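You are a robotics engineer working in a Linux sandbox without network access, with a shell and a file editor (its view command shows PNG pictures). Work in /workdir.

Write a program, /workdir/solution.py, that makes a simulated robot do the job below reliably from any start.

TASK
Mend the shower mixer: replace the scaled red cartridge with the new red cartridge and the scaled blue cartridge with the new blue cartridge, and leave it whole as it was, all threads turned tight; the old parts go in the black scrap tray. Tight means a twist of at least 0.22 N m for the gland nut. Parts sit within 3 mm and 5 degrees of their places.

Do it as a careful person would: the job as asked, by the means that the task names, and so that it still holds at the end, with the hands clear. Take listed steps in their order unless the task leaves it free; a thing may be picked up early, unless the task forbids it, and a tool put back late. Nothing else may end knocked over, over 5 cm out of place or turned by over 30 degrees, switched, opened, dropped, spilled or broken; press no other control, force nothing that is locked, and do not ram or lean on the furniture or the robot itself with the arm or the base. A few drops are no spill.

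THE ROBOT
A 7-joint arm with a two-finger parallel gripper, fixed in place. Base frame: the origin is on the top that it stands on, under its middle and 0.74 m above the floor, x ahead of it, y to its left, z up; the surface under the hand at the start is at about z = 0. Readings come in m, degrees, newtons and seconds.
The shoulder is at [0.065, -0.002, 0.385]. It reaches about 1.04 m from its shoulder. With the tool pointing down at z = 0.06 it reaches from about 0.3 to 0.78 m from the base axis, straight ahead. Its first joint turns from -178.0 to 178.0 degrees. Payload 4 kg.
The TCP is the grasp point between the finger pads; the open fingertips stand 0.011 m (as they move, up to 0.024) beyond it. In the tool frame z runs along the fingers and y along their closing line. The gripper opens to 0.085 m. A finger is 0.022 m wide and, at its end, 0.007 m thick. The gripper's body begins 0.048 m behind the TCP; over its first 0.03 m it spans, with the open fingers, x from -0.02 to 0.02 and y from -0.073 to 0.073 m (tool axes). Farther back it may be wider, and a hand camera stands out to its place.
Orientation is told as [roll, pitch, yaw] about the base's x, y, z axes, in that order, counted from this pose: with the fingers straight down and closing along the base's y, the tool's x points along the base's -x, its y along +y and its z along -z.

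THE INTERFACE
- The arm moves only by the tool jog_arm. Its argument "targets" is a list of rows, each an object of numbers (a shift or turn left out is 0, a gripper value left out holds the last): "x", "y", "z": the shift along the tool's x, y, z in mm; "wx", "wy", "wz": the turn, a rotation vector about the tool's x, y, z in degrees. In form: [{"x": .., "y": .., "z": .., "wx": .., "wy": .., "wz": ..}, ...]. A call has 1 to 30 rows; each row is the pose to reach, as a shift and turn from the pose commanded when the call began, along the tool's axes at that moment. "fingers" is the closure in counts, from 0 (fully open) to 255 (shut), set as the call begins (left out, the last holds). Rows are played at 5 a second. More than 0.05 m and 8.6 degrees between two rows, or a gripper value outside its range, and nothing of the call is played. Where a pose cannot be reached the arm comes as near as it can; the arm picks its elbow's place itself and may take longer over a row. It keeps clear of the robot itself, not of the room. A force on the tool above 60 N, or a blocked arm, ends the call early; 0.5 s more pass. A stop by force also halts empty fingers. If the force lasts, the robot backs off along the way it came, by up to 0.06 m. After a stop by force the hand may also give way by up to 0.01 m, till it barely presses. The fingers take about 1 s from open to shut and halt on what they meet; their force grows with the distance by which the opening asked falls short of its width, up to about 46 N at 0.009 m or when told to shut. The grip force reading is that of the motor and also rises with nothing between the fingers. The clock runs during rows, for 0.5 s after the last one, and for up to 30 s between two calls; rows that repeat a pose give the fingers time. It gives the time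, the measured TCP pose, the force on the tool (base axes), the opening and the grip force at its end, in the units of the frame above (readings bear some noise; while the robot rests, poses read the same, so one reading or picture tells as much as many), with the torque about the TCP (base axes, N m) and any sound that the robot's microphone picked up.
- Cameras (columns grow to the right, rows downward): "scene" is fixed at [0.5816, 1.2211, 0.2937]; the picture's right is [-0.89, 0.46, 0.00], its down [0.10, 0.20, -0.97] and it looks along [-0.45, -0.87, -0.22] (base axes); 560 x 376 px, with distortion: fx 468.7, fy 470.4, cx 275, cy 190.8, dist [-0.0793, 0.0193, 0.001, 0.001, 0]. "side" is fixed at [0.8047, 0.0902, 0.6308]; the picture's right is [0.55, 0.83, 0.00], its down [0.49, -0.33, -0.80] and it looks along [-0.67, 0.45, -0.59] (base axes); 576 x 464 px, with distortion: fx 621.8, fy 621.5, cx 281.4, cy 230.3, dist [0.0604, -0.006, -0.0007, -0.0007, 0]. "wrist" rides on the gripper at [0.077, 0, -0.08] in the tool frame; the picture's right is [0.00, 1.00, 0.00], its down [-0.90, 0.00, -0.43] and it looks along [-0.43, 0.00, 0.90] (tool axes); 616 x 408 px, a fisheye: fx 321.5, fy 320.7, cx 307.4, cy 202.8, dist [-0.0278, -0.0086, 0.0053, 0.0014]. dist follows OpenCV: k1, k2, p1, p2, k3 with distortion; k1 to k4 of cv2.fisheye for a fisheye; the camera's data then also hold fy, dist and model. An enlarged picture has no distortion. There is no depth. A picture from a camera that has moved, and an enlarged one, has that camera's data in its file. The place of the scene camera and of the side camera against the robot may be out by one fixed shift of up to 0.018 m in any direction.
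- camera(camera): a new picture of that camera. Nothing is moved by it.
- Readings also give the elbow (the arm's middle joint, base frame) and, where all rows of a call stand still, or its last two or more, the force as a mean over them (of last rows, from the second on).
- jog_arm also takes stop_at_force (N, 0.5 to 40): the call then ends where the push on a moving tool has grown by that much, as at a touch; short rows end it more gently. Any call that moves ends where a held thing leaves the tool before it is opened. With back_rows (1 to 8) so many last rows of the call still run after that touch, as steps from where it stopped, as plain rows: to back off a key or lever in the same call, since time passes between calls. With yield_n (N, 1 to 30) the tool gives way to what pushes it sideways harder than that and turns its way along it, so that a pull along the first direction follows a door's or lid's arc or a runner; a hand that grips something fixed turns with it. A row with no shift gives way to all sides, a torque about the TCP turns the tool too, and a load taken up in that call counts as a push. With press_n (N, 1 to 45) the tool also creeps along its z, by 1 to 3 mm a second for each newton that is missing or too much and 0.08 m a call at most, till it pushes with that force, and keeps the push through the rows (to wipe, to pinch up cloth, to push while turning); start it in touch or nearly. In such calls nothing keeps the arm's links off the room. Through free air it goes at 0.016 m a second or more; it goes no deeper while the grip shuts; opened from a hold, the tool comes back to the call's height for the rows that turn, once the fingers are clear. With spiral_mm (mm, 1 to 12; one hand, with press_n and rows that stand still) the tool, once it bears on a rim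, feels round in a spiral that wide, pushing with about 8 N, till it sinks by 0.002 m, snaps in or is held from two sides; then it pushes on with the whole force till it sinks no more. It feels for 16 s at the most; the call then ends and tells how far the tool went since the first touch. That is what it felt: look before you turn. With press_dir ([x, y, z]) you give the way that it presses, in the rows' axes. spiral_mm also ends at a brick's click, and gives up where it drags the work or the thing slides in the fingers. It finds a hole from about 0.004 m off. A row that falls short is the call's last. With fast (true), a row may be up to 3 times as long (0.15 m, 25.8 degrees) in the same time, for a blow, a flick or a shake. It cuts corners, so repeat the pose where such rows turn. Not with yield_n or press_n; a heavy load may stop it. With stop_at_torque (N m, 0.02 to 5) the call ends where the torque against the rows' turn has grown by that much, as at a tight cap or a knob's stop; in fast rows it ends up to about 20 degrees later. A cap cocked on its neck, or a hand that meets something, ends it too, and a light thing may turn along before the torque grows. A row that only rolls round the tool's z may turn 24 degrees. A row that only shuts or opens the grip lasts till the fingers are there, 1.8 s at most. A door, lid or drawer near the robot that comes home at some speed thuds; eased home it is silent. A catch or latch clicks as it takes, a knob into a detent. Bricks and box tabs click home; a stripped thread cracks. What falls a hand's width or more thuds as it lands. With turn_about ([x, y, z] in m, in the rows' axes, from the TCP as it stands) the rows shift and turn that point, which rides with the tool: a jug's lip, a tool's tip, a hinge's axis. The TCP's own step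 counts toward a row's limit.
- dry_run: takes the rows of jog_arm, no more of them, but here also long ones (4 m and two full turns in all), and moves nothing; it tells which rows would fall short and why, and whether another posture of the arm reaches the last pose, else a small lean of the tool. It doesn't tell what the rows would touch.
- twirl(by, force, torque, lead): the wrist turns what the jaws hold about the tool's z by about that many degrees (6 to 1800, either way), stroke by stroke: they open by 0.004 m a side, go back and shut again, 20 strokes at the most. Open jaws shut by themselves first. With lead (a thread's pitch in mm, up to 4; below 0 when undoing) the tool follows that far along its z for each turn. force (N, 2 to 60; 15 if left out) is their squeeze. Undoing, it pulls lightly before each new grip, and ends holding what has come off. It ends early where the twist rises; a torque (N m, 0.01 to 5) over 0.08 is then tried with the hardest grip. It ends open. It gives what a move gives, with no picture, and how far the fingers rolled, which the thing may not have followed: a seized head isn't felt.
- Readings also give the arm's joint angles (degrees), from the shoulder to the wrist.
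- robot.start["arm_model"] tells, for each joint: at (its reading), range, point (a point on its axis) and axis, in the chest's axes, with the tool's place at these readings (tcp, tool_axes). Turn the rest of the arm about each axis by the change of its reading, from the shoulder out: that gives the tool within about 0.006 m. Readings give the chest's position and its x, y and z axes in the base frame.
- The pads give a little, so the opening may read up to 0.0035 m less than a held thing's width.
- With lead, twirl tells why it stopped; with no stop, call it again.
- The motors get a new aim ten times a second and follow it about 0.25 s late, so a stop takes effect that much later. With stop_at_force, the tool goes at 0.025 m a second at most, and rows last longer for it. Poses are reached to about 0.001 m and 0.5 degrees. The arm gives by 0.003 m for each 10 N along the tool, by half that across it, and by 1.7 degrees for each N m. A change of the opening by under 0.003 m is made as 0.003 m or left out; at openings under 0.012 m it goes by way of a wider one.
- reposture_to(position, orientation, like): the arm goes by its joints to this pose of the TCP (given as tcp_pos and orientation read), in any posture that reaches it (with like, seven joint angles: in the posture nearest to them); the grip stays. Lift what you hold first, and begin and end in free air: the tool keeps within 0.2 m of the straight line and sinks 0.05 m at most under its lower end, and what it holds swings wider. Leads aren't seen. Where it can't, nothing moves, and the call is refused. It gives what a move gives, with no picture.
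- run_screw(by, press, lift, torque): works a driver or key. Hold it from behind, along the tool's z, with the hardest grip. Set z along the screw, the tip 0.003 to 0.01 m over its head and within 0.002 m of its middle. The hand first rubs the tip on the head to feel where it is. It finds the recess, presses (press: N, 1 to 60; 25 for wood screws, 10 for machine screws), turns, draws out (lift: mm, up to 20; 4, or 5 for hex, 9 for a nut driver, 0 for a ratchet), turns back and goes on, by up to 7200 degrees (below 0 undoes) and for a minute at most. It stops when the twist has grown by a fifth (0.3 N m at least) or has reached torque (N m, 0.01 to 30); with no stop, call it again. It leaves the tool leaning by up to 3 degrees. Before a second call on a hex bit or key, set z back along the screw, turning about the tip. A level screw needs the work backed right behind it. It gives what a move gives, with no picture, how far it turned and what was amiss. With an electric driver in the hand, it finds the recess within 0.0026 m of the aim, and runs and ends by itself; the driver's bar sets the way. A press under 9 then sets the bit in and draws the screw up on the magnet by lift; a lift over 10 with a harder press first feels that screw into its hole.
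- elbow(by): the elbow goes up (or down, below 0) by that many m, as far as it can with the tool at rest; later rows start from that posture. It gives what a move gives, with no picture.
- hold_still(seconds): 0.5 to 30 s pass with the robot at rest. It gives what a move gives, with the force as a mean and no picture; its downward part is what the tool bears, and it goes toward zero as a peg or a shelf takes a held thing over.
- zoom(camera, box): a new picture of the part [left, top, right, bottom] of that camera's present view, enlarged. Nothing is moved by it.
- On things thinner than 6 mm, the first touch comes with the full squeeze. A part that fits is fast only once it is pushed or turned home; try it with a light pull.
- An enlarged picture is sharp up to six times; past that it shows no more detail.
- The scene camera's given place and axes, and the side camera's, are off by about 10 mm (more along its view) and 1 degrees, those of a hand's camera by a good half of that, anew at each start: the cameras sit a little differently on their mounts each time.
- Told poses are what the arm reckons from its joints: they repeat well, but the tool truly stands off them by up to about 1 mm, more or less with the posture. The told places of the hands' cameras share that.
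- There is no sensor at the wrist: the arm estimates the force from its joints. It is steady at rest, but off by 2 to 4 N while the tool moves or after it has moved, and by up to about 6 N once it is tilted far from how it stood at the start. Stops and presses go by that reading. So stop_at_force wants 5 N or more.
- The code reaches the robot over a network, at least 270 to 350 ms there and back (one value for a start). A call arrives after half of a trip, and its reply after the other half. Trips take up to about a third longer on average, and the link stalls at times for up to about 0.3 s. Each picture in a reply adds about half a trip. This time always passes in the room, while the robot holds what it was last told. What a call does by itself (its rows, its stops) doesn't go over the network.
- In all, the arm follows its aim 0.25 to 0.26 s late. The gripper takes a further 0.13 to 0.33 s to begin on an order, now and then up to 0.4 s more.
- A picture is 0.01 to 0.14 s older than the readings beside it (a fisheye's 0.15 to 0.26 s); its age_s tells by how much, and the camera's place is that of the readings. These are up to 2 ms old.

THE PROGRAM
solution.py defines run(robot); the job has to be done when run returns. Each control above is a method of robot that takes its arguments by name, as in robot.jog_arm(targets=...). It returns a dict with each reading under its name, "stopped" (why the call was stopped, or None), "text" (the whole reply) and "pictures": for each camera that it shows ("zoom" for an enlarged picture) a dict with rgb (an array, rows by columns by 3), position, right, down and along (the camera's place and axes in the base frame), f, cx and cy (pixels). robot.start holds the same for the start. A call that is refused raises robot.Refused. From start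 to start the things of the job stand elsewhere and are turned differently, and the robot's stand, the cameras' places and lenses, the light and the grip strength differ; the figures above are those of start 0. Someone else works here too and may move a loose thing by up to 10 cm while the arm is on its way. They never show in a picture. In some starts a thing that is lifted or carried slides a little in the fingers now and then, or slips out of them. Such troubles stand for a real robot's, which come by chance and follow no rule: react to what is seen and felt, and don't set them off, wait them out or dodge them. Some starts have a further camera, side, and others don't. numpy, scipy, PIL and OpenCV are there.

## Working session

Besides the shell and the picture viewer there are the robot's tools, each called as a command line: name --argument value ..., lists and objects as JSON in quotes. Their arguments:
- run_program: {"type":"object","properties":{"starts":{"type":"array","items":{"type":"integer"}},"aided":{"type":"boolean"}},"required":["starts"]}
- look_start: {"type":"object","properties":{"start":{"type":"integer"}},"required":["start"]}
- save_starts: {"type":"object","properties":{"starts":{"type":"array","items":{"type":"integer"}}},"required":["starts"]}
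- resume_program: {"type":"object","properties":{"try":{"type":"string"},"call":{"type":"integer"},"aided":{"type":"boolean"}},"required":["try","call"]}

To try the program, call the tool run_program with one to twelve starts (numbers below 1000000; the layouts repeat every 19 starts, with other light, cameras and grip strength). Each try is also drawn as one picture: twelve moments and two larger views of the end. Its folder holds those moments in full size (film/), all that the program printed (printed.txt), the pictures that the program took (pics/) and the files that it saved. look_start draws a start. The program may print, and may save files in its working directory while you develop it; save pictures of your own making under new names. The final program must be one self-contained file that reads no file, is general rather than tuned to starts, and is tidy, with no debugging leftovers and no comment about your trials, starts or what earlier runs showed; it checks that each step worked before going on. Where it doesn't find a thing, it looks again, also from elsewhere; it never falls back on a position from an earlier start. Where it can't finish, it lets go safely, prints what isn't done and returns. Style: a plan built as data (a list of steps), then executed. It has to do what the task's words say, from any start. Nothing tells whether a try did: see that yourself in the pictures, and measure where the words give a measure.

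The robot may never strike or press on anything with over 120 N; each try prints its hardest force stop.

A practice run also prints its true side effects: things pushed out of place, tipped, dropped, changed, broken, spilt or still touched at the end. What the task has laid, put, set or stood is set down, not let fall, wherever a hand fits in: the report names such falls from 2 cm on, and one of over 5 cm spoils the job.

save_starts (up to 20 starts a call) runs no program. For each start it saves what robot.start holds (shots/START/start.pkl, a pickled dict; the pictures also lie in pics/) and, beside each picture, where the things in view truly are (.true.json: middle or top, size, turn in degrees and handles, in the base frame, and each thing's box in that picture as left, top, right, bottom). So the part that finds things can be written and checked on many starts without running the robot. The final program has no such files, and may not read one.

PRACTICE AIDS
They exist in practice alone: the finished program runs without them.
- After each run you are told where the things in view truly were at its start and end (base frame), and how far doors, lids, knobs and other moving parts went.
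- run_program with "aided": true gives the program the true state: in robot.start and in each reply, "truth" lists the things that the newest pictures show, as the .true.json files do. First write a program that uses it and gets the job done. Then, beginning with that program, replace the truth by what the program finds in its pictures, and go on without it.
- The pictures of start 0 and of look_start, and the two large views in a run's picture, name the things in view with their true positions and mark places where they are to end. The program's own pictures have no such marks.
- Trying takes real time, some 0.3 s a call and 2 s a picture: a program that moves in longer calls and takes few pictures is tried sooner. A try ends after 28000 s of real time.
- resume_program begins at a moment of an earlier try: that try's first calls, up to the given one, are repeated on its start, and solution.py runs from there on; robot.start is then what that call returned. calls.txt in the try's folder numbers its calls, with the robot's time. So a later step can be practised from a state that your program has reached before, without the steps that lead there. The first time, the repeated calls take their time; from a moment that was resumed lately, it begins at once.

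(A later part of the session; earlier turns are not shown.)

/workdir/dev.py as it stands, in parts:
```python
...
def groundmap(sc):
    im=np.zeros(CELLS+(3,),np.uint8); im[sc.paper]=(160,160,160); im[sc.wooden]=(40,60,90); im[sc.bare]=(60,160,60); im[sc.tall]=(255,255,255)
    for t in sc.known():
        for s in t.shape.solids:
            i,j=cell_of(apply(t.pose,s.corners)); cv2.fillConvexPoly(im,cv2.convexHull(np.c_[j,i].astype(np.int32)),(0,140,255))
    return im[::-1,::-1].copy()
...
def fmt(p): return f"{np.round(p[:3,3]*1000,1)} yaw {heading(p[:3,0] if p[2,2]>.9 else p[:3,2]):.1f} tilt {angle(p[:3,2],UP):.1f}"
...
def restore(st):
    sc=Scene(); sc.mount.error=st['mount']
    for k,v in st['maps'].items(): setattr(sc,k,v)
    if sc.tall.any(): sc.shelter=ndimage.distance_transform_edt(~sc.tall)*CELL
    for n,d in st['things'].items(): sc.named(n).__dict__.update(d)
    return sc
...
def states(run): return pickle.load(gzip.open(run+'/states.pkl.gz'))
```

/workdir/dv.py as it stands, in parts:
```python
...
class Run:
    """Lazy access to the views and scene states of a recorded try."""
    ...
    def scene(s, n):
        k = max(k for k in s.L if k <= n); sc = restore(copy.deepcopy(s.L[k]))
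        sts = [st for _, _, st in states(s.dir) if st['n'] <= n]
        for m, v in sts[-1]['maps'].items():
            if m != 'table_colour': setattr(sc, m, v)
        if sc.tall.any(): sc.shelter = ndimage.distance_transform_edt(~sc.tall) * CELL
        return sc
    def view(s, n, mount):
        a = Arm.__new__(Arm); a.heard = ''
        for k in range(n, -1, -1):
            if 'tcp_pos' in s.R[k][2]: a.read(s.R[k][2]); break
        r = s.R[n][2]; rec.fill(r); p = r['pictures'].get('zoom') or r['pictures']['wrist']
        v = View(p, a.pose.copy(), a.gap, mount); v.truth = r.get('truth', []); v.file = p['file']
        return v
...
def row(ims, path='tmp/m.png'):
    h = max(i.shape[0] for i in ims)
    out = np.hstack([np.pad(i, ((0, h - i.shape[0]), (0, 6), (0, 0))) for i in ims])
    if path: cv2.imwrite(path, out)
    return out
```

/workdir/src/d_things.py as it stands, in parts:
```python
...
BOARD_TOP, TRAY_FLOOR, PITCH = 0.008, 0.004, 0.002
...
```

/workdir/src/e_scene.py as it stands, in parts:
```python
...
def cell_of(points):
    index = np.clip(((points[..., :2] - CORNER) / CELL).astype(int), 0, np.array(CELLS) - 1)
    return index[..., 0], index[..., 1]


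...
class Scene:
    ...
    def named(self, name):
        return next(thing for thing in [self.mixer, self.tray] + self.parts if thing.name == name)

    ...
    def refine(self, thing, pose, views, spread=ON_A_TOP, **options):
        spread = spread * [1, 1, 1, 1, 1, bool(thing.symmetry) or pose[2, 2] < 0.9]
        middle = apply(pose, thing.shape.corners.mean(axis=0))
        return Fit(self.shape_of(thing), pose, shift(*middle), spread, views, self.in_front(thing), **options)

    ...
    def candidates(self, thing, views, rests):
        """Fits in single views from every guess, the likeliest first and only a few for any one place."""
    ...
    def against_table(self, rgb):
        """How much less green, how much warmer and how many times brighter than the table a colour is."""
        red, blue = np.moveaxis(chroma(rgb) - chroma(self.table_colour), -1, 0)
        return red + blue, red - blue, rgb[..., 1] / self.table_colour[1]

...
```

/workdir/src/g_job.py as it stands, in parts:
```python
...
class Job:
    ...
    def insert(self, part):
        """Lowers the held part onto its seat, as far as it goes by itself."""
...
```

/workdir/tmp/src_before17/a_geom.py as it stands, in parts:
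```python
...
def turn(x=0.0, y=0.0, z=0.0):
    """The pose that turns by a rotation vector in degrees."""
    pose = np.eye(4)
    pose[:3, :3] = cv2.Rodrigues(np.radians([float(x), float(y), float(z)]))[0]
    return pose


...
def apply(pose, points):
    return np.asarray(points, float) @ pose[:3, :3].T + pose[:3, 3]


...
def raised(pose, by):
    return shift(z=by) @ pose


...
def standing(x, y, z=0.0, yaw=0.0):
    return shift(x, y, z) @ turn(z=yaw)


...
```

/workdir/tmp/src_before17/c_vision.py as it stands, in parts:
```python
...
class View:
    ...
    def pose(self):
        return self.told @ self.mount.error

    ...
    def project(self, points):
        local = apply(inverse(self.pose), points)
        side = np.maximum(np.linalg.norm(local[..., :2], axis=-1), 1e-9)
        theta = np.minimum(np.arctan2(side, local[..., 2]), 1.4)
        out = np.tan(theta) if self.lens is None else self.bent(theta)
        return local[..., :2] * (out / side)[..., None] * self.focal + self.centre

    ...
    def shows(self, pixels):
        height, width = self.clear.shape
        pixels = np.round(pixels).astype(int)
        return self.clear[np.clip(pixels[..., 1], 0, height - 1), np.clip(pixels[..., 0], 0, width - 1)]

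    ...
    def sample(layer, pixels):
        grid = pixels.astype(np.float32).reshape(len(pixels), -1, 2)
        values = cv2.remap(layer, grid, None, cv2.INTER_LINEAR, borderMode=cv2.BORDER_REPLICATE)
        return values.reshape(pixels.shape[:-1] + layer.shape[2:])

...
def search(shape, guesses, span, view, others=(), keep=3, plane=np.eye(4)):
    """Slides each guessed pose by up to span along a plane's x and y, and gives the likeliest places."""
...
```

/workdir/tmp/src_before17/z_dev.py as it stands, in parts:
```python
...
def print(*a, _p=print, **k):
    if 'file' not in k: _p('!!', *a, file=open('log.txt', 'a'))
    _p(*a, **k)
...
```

View /workdir/runs/017_start412/film.png

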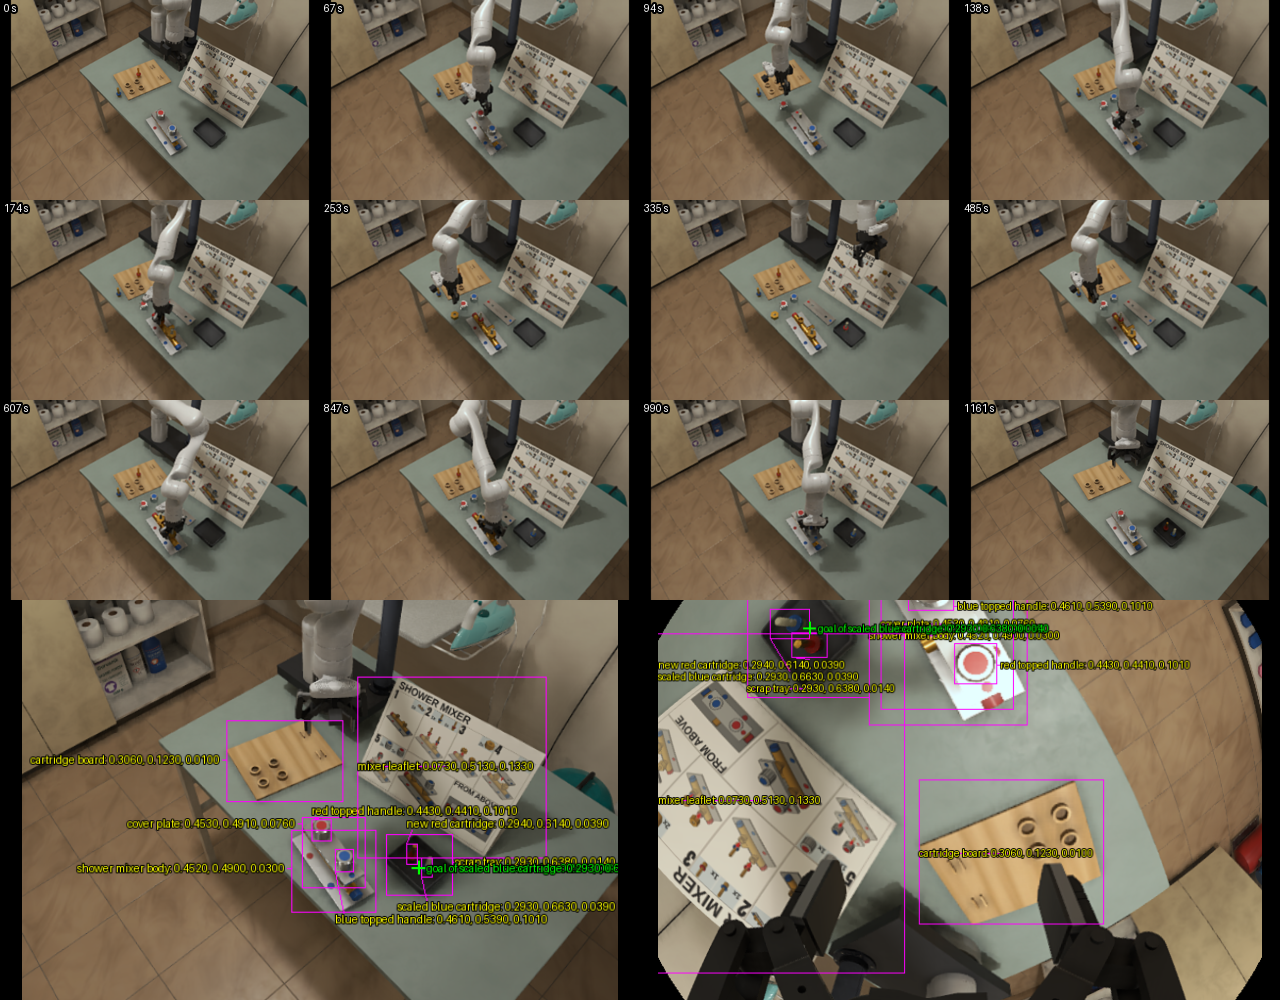

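```bash
cd /workdir; sed -n '12,18p;297,345p' runs/017_start412/log.txt | cut -c1-190; grep -h 'discover #1[0-9] new' runs/017_*/log.txt | cut -c1-120; cat > tmp/f1.py <<'EOF'
import sys; sys.path.insert(0,'.')
from dv import *
r=Run('017_start412'); S=states(r.dir); st=[s for a,n,s in S if n=='new red cartridge'][0]; sc=restore(st)
ns=[n for n in r.L if n<=17]; vs=[r.view(n,sc.mount) for n in ns]; p=sc.named('new red cartridge')
fits=sc.candidates(p,vs,[raised(rest,top) for rest in p.rests for top in (0,BOARD_TOP)])
out=[(sc.refine(p,f.pose,vs),f) for f in fits]
for g,f in sorted(out,key=lambda x:-x[0].weight)[:14]: print(f's{g.score:.2f} w{g.weight:.2f} n{g.count} | s{f.score:.2f} w{f.weight:.2f}',fmt(g.pose),sc.tall[cell_of(g.pose[:3,3])],round(sc.shelter[cell_of(g.pose[:3,3])],3))
im=cv2.resize(groundmap(sc),None,fx=2,fy=2,interpolation=0)
ims=[cv2.resize(v.rgb[:,:,::-1].astype(np.uint8),None,fx=.75,fy=.75) for v in vs[:4]]
cv2.imwrite('tmp/m.png',row([im,np.vstack([np.hstack(ims[:2]),np.hstack(ims[2:])])],None))
EOF
python3 -u tmp/f1.py
```

```text
== find scrap tray #17 t34.6 real135
    discover #17 scrap tray: s0.67 w2.09 n676 [293.0, 638.1, -1.7] y88.6 t0.0   cpu8
== map_table mixer #17 t34.6 real204
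== find new red cartridge #17 t34.6 real208
    discover #17 new red cartridge: s0.45 w0.62 n558 [126.7, 617.6, 7.9] y-0.0 t0.0   cpu13
== find new blue cartridge #17 t34.6 real307
    discover #17 new blue cartridge: s0.79 w1.48 n473 [485.8, 139.4, -0.2] y0.0 t0.0   cpu9
== inspect scrap tray #362 t1006.0 real4176
  look #364 t1009.4 p[293.0, 639.0, 200.0] roll-0 lean0
    track #364 scrap tray: s0.79 w0.49 n134 [293.1, 638.3, -0.3] y88.6 t0.0 d[-0.1, -0.3, 0.2] r[-0.0, -0.0, 0.1]  cpu0
    track #364 scaled red cartridge: s0.14 w-0.10 n154 [292.5, 611.2, 4.0] y104.9 t0.0 d[7.1, -13.6, -0.5] r[-0.0, 0.0, -0.0]  cpu0
  look #367 t1015.3 p[286.0, 625.0, 200.0] roll-110 lean0
  look #370 t1020.8 p[285.0, 625.0, 200.0] roll-0 lean0
  look #373 t1026.6 p[285.0, 625.0, 200.0] roll110 lean0
    settle #373 scaled red cartridge: s0.00 w0.00 n0 [444.2, 440.8, 39.6] y79.6 t0.0   cpu0
    pin_down #373 scaled red cartridge: s0.49 w0.41 n194 [-13.3, 299.5, 36.1] y43.1 t69.9   cpu15
  EXAMINED scaled red cartridge s0.49 w0.41 n194 [-13.3, 299.5, 36.1] y43.1 t69.9 []
  look #375 t1045.9 p[399.0, 635.0, 360.0] roll0 lean35
    discover #375 scaled red cartridge: s0.67 w0.28 n56 [967.5, 234.0, 17.4] y20.0 t99.5   cpu0
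  look #377 t1051.9 p[868.0, 208.0, 182.0] roll110 lean24
  look #379 t1055.6 p[870.0, 209.0, 183.0] roll-0 lean24
  look #382 t1061.3 p[870.0, 208.0, 184.0] roll-110 lean24
    settle #382 scaled red cartridge: s0.00 w0.00 n0 [444.2, 440.8, 39.6] y79.6 t0.0   cpu0
    pin_down #382 scaled red cartridge: s0.00 w0.00 n0 [444.2, 440.8, 39.6] y79.6 t0.0   cpu0
  EXAMINED scaled red cartridge s0.00 w0.00 n0 [444.2, 440.8, 39.6] y79.6 t0.0 []
  look #384 t1068.5 p[158.0, 560.0, 361.0] roll0 lean22
    discover #384 scaled red cartridge: s0.59 w0.29 n154 [114.9, 565.0, 17.3] y82.7 t99.5   cpu3
  look #386 t1074.1 p[123.0, 717.0, 360.0] roll-0 lean35
    discover #386 scaled red cartridge: s0.52 w0.22 n147 [116.3, 619.5, 17.3] y-88.9 t99.5   cpu1
  look #388 t1078.6 p[395.0, 460.0, 360.0] roll-0 lean22
    discover #388 scaled red cartridge: s0.59 w0.29 n126 [-139.7, 751.7, 17.3] y120.4 t99.5   cpu1
  look #390 t1083.1 p[133.0, 413.0, 360.0] roll0 lean0
    discover #390 scaled red cartridge: s0.57 w0.27 n158 [139.7, 411.8, 17.3] y116.9 t99.5   cpu2
  look #392 t1088.5 p[330.0, 321.0, 360.0] roll0 lean0
    discover #392 scaled red cartridge: s0.83 w0.53 n140 [312.7, 103.1, 8.0] y-0.0 t0.0   cpu3
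  look #395 t1096.9 p[402.0, 139.0, 200.0] roll110 lean0
  look #397 t1100.3 p[403.0, 139.0, 200.0] roll-0 lean0
  look #400 t1106.3 p[403.0, 140.0, 200.0] roll-110 lean0
    settle #400 scaled red cartridge: s0.00 w0.00 n0 [444.1, 442.1, 39.7] y79.5 t0.0   cpu0
    pin_down #400 scaled red cartridge: s0.81 w1.52 n467 [312.8, 103.3, 8.0] y-0.0 t0.0   cpu9
  EXAMINED scaled red cartridge s0.81 w1.52 n467 [312.8, 103.3, 8.0] y-0.0 t0.0 []
  look #402 t1118.8 p[312.0, 103.0, 168.0] roll-23 lean0
    track #402 scaled red cartridge: s0.74 w0.44 n152 [313.4, 103.0, 7.9] y0.0 t0.0 d[0.6, -0.3, -0.1] r[0.0, 0.0, -0.0]  cpu0
  feel #403 [313.4, 103.0, 69.9] -> False p[313.1, 103.1, 69.6] roll-22 lean0.1 F[0.6, 0.5, 1.0] Tz-0.05 gap0.0282
  feel #405 [313.4, 103.0, 206.7] -> False p[313.4, 102.8, 206.7] roll-22 lean0.0 F[0.7, 0.7, -0.8] Tz-0.24 gap0.0122
  look #407 t1137.5 p[293.0, 612.0, 208.0] roll-9 lean0
    in_hand #407 scaled red cartridge: s0.75 w0.35 n62 [292.6, 610.6, 144.8] y60.0 t0.4 d[-0.4, -1.7, -1.1] r[-0.6, 0.3, -0.0]  cpu0
    track #407 scrap tray: s0.84 w0.54 n120 [293.7, 638.2, -0.2] y88.6 t0.0 d[0.4, 0.6, 0.6] r[-0.0, -0.0, -0.0]  cpu0
  feel #409 [293.1, 614.0, 56.6] -> True p[294.1, 614.4, 65.8] roll-9 lean0.5 F[1.9, 0.8, 1.2] Tz0.09 gap0.0122
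  look #413 t1152.2 p[294.0, 614.0, 168.0] roll-9 lean1
    track #413 scrap tray: s0.85 w0.55 n120 [293.5, 638.1, -0.4] y88.6 t0.0 d[-0.2, -0.1, -0.2] r[-0.0, 0.0, 0.0]  cpu0
    track #413 scaled red cartridge: s0.70 w0.40 n152 [294.1, 613.9, 3.9] y60.0 t0.0 d[1.0, 0.7, 0.1] r[-0.0, 0.0, -0.0]  cpu0
    track #413 scaled blue cartridge: s0.81 w0.51 n147 [293.6, 662.8, 4.1] y120.1 t0.0 d[-0.5, -0.3, -0.6] r[0.0, 0.0, 0.0]  cpu0
== inspect mixer #413 t1152.2 real4624
  look #415 t1155.6 p[454.0, 491.0, 200.0] roll0 lean0
    track #415 mixer: s0.81 w0.51 n812 [452.7, 490.7, -0.2] y79.6 t0.1 d[-0.5, -0.6, 0.0] r[0.0, 0.0, 0.0]  cpu0
    discover #16 new red cartridge: s0.75 w0.90 n264 [488.5, 147.4, 8.2] y0.0 t0.0   cpu12
    discover #16 new blue cartridge: s0.75 w1.66 n435 [522.1, 251.7, 8.3] y-0.0 t0.0   cpu10
    discover #17 new red cartridge: s0.75 w0.67 n182 [519.4, 164.4, 8.2] y-0.0 t0.0   cpu13
    discover #17 new blue cartridge: s0.77 w1.43 n392 [537.2, 267.1, 7.7] y-0.0 t0.0   cpu7
    discover #16 new red cartridge: s0.83 w1.01 n245 [481.7, 51.5, 7.9] y0.0 t0.0   cpu11
    discover #16 new blue cartridge: s0.81 w1.88 n459 [400.0, 168.3, 8.0] y0.0 t0.0   cpu11
    discover #17 new red cartridge: s0.84 w2.16 n638 [405.1, 179.4, 8.1] y-0.0 t0.0   cpu15
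    discover #17 new blue cartridge: s0.75 w1.25 n372 [422.5, 338.4, 8.2] y-0.0 t0.0   cpu14
    discover #17 new red cartridge: s0.45 w0.62 n558 [126.7, 617.6, 7.9] y-0.0 t0.0   cpu13
    discover #17 new blue cartridge: s0.79 w1.48 n473 [485.8, 139.4, -0.2] y0.0 t0.0   cpu9
    discover #17 new red cartridge: s0.80 w3.02 n912 [636.6, 434.6, 8.2] y-0.0 t0.0   cpu10
    discover #17 new blue cartridge: s0.85 w2.74 n798 [584.7, 564.7, 7.7] y-0.0 t0.0   cpu8
    discover #17 new red cartridge: s0.68 w1.08 n258 [553.0, 157.7, 7.7] y0.0 t0.0   cpu12
    discover #17 new blue cartridge: s0.74 w1.76 n547 [579.7, 234.5, 0.1] y-0.0 t0.0   cpu7
    discover #16 new red cartridge: s0.60 w0.88 n292 [293.5, 158.1, 7.6] y-0.0 t0.0   cpu11
    discover #16 new blue cartridge: s0.82 w2.35 n542 [274.6, 276.6, 8.2] y-0.0 t0.0   cpu10
    discover #16 new red cartridge: s0.87 w2.23 n501 [320.1, 181.3, 7.9] y-0.0 t0.0   cpu14
    discover #16 new blue cartridge: s0.74 w1.68 n521 [428.0, 320.8, 17.1] y6.9 t99.5   cpu11
    discover #16 new red cartridge: s0.77 w1.39 n487 [346.3, 108.5, 8.6] y-0.0 t0.0   cpu10
    discover #16 new blue cartridge: s0.80 w2.53 n585 [288.9, 172.8, 8.8] y-0.0 t0.0   cpu9
    discover #17 new red cartridge: s0.81 w1.51 n375 [869.7, -190.6, 8.3] y-0.0 t0.0   cpu12
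    discover #17 new blue cartridge: s0.78 w1.83 n474 [851.0, -119.9, 8.1] y-0.0 t0.0   cpu6
    discover #16 new red cartridge: s0.76 w1.07 n244 [433.0, 182.8, 8.5] y-0.0 t0.0   cpu11
    discover #16 new blue cartridge: s0.81 w1.02 n309 [479.9, 280.3, -0.6] y0.0 t0.0   cpu11
s0.45 w0.62 n558 | s0.56 w0.26 [126.7 617.6   7.9] yaw -0.0 tilt 0.0 True 0.0
s0.63 w0.58 n163 | s0.71 w0.39 [312.6 103.9   7.9] yaw 0.0 tilt 0.0 False 0.245
s0.49 w0.50 n390 | s0.52 w0.22 [302.   92.1  25.2] yaw 38.6 tilt 99.5 False 0.243
s0.44 w0.44 n467 | s0.53 w0.23 [131.1 585.9  -0.3] yaw -0.0 tilt 0.0 True 0.0
s0.42 w0.43 n401 | s0.54 w0.24 [ -6.8 682.3  17.3] yaw 108.8 tilt 99.5 True 0.0
s0.46 w0.43 n403 | s0.52 w0.22 [299.6  91.9  17.2] yaw 41.8 tilt 99.5 False 0.239
s0.40 w0.43 n548 | s0.59 w0.29 [127.8 617.6   0.1] yaw 0.0 tilt 0.0 True 0.0
s0.48 w0.36 n195 | s0.61 w0.31 [317.5 110.4  17.1] yaw -139.6 tilt 99.5 False 0.244
s0.37 w0.35 n249 | s0.69 w0.32 [ 57.2 335.1  17.1] yaw -164.7 tilt 99.5 True 0.0
s0.50 w0.35 n170 | s0.73 w0.40 [308.7 102.2   0.1] yaw 0.0 tilt 0.0 False 0.241
s0.38 w0.32 n395 | s0.53 w0.23 [ -2.4 680.3  25. ] yaw 109.7 tilt 99.5 True 0.0
s0.45 w0.29 n199 | s0.63 w0.33 [324.1 115.2  25.4] yaw -138.6 tilt 99.5 False 0.246
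s0.32 w0.29 n507 | s0.54 w0.24 [ 86.  659.2  17.8] yaw -88.3 tilt 99.5 True 0.0
s0.37 w0.28 n396 | s0.52 w0.22 [124.3 446.8  25.5] yaw -51.3 tilt 99.5 True 0.0
```

View /workdir/tmp/m.png

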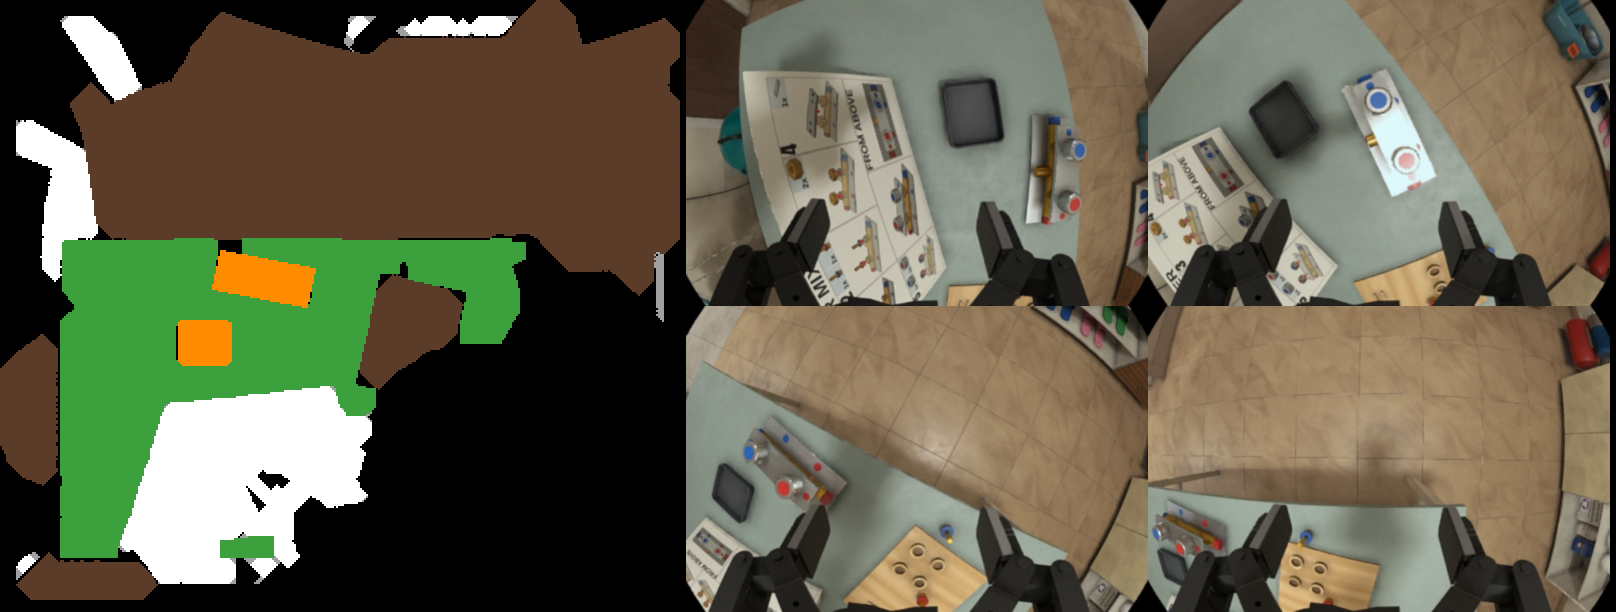

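```bash
cd /workdir; cat > tmp/c1.py <<'EOF'
import sys,re; sys.path.insert(0,'.')
from dv import *
out=[]
for run in sorted(glob.glob('runs/01[57]_*'))[int(sys.argv[1])::2]:
    r=Run(run); res={}
    for line in open(run+'/log.txt'):
        m=re.search(r'(track|settle|pin_down) #(\d+) ((new|scaled) \w+ cartridge): s([\d.]+).*? n\d+ \[(.*?)\] y(\S+) t(\S+)',line)
        if not m or float(m[5])<.6: continue
        n=int(m[2])
        if n not in r.L: continue
        sc=r.scene(n); v=r.view(n,sc.mount); pos=np.array(eval(m[6]))/1000; y,t=float(m[7]),float(m[8])
        pose=standing(*pos,y)@turn(y=t) if t>25 else standing(*pos)
        pts=apply(pose,[(0,0,z) for z in np.linspace(.034,.069,15)]); px=v.project(pts); ok=v.shows(px)
        if ok.sum()<5: continue
        b=v.sample(v.tints,px[ok][:,None])[:,0,2]; rgb=v.sample(v.rgb,px[ok][:,None])[:,0]
        w=sc.against_table(rgb)[1]
        res.setdefault(m[4],[]).append((round(float(np.median(b)),2),round(float(np.median(w)),2),int(t)))
    print(run[-3:],sc.table_colour.round(),flush=True)
    for k in res: print('   ',k,' '.join(f'{a}/{b}'+('L' if t>25 else '') for a,b,t in res[k]),flush=True)
EOF
(timeout 550 python3 -u tmp/c1.py 0 > tmp/c1a.txt 2>&1 & timeout 550 python3 -u tmp/c1.py 1 > tmp/c1b.txt 2>&1; wait); cat tmp/c1a.txt tmp/c1b.txt | cut -c1-220
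```

```text
190 [137. 137. 122.]
    scaled 0.2/0.29 0.18/0.2 0.19/0.22 0.21/0.29 0.18/0.21 0.22/0.31
    new 0.54/1.65 0.44/1.38 0.47/1.03 0.3/0.76
193 [142. 148. 134.]
    scaled 0.17/0.2 0.17/0.21 0.17/0.2 0.17/0.21 0.17/0.21 0.21/0.29
    new 0.54/1.65 0.44/1.47 0.45/1.53 0.43/1.54 0.46/0.87L 0.56/1.39L 0.54/1.16L 0.54/1.21L 0.53/1.17 0.32/0.59 0.28/0.49
197 [136. 148. 135.]
    scaled 0.2/0.31 0.19/0.28 0.19/0.29 0.17/0.22
    new 0.55/1.75 0.48/1.54 0.46/1.19 0.42/0.96
199 [161. 175. 161.]
    scaled 0.2/0.27 0.2/0.29 0.16/0.19 0.2/0.3 0.17/0.21 0.17/0.21 0.18/0.24
    new 0.49/1.35 0.44/1.45 0.41/0.83 0.36/0.84
204 [179. 187. 175.]
    scaled 0.14/0.15 0.2/0.32 0.15/0.16 0.21/0.34 0.15/0.18 0.15/0.19
    new 0.53/1.59 0.45/1.23 0.5/1.29 0.38/0.91
206 [186. 188. 168.]
    scaled 0.24/0.37 0.21/0.29
    new 0.57/1.37L 0.56/1.3L 0.26/1.03L 0.12/0.51L 0.57/1.36L 0.34/1.33L 0.36/1.4L
404 [140. 149. 137.]
    scaled 0.16/0.22 0.18/0.28 0.17/0.22 0.17/0.22 0.17/0.22 0.19/0.29
    new 0.53/1.62 0.42/1.28 0.43/0.97 0.33/0.76
409 [123. 141. 130.]
    scaled 0.17/0.27 0.18/0.29 0.14/0.23 0.13/0.22 0.13/0.21 0.19/0.29
    new 0.54/1.64 0.4/1.36 0.49/1.18 0.31/0.67
412 [138. 149. 136.]
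    scaled 0.2/0.34 0.19/0.3 0.19/0.29 0.17/0.23 0.55/1.49 0.54/1.75 0.48/1.7 0.2/0.29
    new 0.17/0.26 0.16/0.26 0.18/0.29 0.4/0.89 0.38/0.82
417 [169. 177. 159.]
    scaled 0.18/0.19 0.19/0.22 0.18/0.2 0.23/0.3 0.18/0.19 0.18/0.2
    new 0.49/1.22 0.5/1.6 0.49/1.11 0.4/0.94
421 [130. 136. 125.]
    scaled 0.16/0.21 0.16/0.22L 0.16/0.21L 0.16/0.22L 0.16/0.21 0.16/0.21 0.16/0.24L 0.19/0.28
    new 0.53/1.63 0.48/1.9 0.38/0.62L 0.54/1.3L 0.43/0.75L 0.44/0.81L 0.52/1.15L 0.04/0.01 0.35/0.75 0.31/0.75
426 [140. 147. 136.]
    scaled 0.18/0.29 0.17/0.26 0.17/0.26 0.16/0.23 0.16/0.23 0.16/0.23
    new 0.06/0.05 0.53/1.08 0.54/1.15 0.52/1.21
192 [152. 168. 156.]
    scaled 0.22/0.38 0.17/0.27 0.2/0.33 0.17/0.25 0.15/0.21 0.17/0.26
    new -0.0/0.02 0.48/0.92 0.5/1.22 0.5/1.26
194 [ 93. 101.  93.]
    scaled 0.21/0.37 0.17/0.28 0.18/0.29 0.17/0.24 0.16/0.21 0.17/0.24
    new 0.54/1.19 0.53/1.17 0.5/1.17 0.51/1.26
198 [145. 157. 142.]
    scaled 0.21/0.34 0.19/0.27 0.19/0.25 0.19/0.25 0.19/0.25 0.19/0.24
    new 0.41/0.64 0.54/1.13 0.54/1.13 0.54/1.21
202 [151. 149. 130.]
    scaled 0.2/0.2 0.2/0.21 0.2/0.21 0.2/0.2 0.19/0.2 0.23/0.31
    new 0.54/1.74 0.48/1.47 0.45/0.92
205 [172. 171. 157.]
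    scaled 0.2/0.29 0.17/0.21 0.17/0.21 0.17/0.21 0.17/0.21 0.18/0.24
    new 0.54/1.71 0.45/1.64 0.47/1.15 0.33/0.63
207 [163. 175. 166.]
    scaled 0.15/0.21 0.14/0.2 0.14/0.19 0.16/0.24 0.14/0.2 0.15/0.21
    new 0.54/1.73 0.5/1.64 0.5/1.2 0.29/0.63
405 [143. 151. 137.]
    scaled 0.17/0.2 0.17/0.22 0.16/0.19 0.17/0.21 0.17/0.2 0.17/0.2
    new 0.52/1.54 0.53/2.03 0.42/0.96 0.28/0.66
410 [150. 163. 159.]
    scaled 0.15/0.28 0.13/0.24 0.16/0.33 0.12/0.22 0.12/0.21 0.17/0.3
    new 0.52/1.5 0.36/1.35 0.37/0.83 0.22/0.54
415 [142. 148. 138.]
    scaled 0.18/0.31 0.16/0.27 0.18/0.29 0.15/0.23 0.15/0.22 0.16/0.25
    new 0.53/1.36 0.5/1.45 0.52/1.26 0.51/1.19
418 [150. 154. 137.]
    scaled 0.2/0.26 0.19/0.21 0.22/0.33 0.21/0.29 0.19/0.21 0.22/0.32
    new 0.55/1.57 0.43/1.26 0.48/0.97 0.31/0.75
425 [148. 153. 139.]
    scaled 0.2/0.3 0.19/0.28 0.19/0.28 0.17/0.21 0.16/0.21 0.17/0.21
    new 0.54/1.75 0.45/1.49 0.45/1.15 0.38/0.96
427 [124. 151. 150.]
    scaled 0.06/0.26 0.09/0.3 0.08/0.29 0.03/0.23 0.02/0.21 0.08/0.28
    new 0.45/1.3 0.36/1.37 0.36/0.85 0.33/0.92
```

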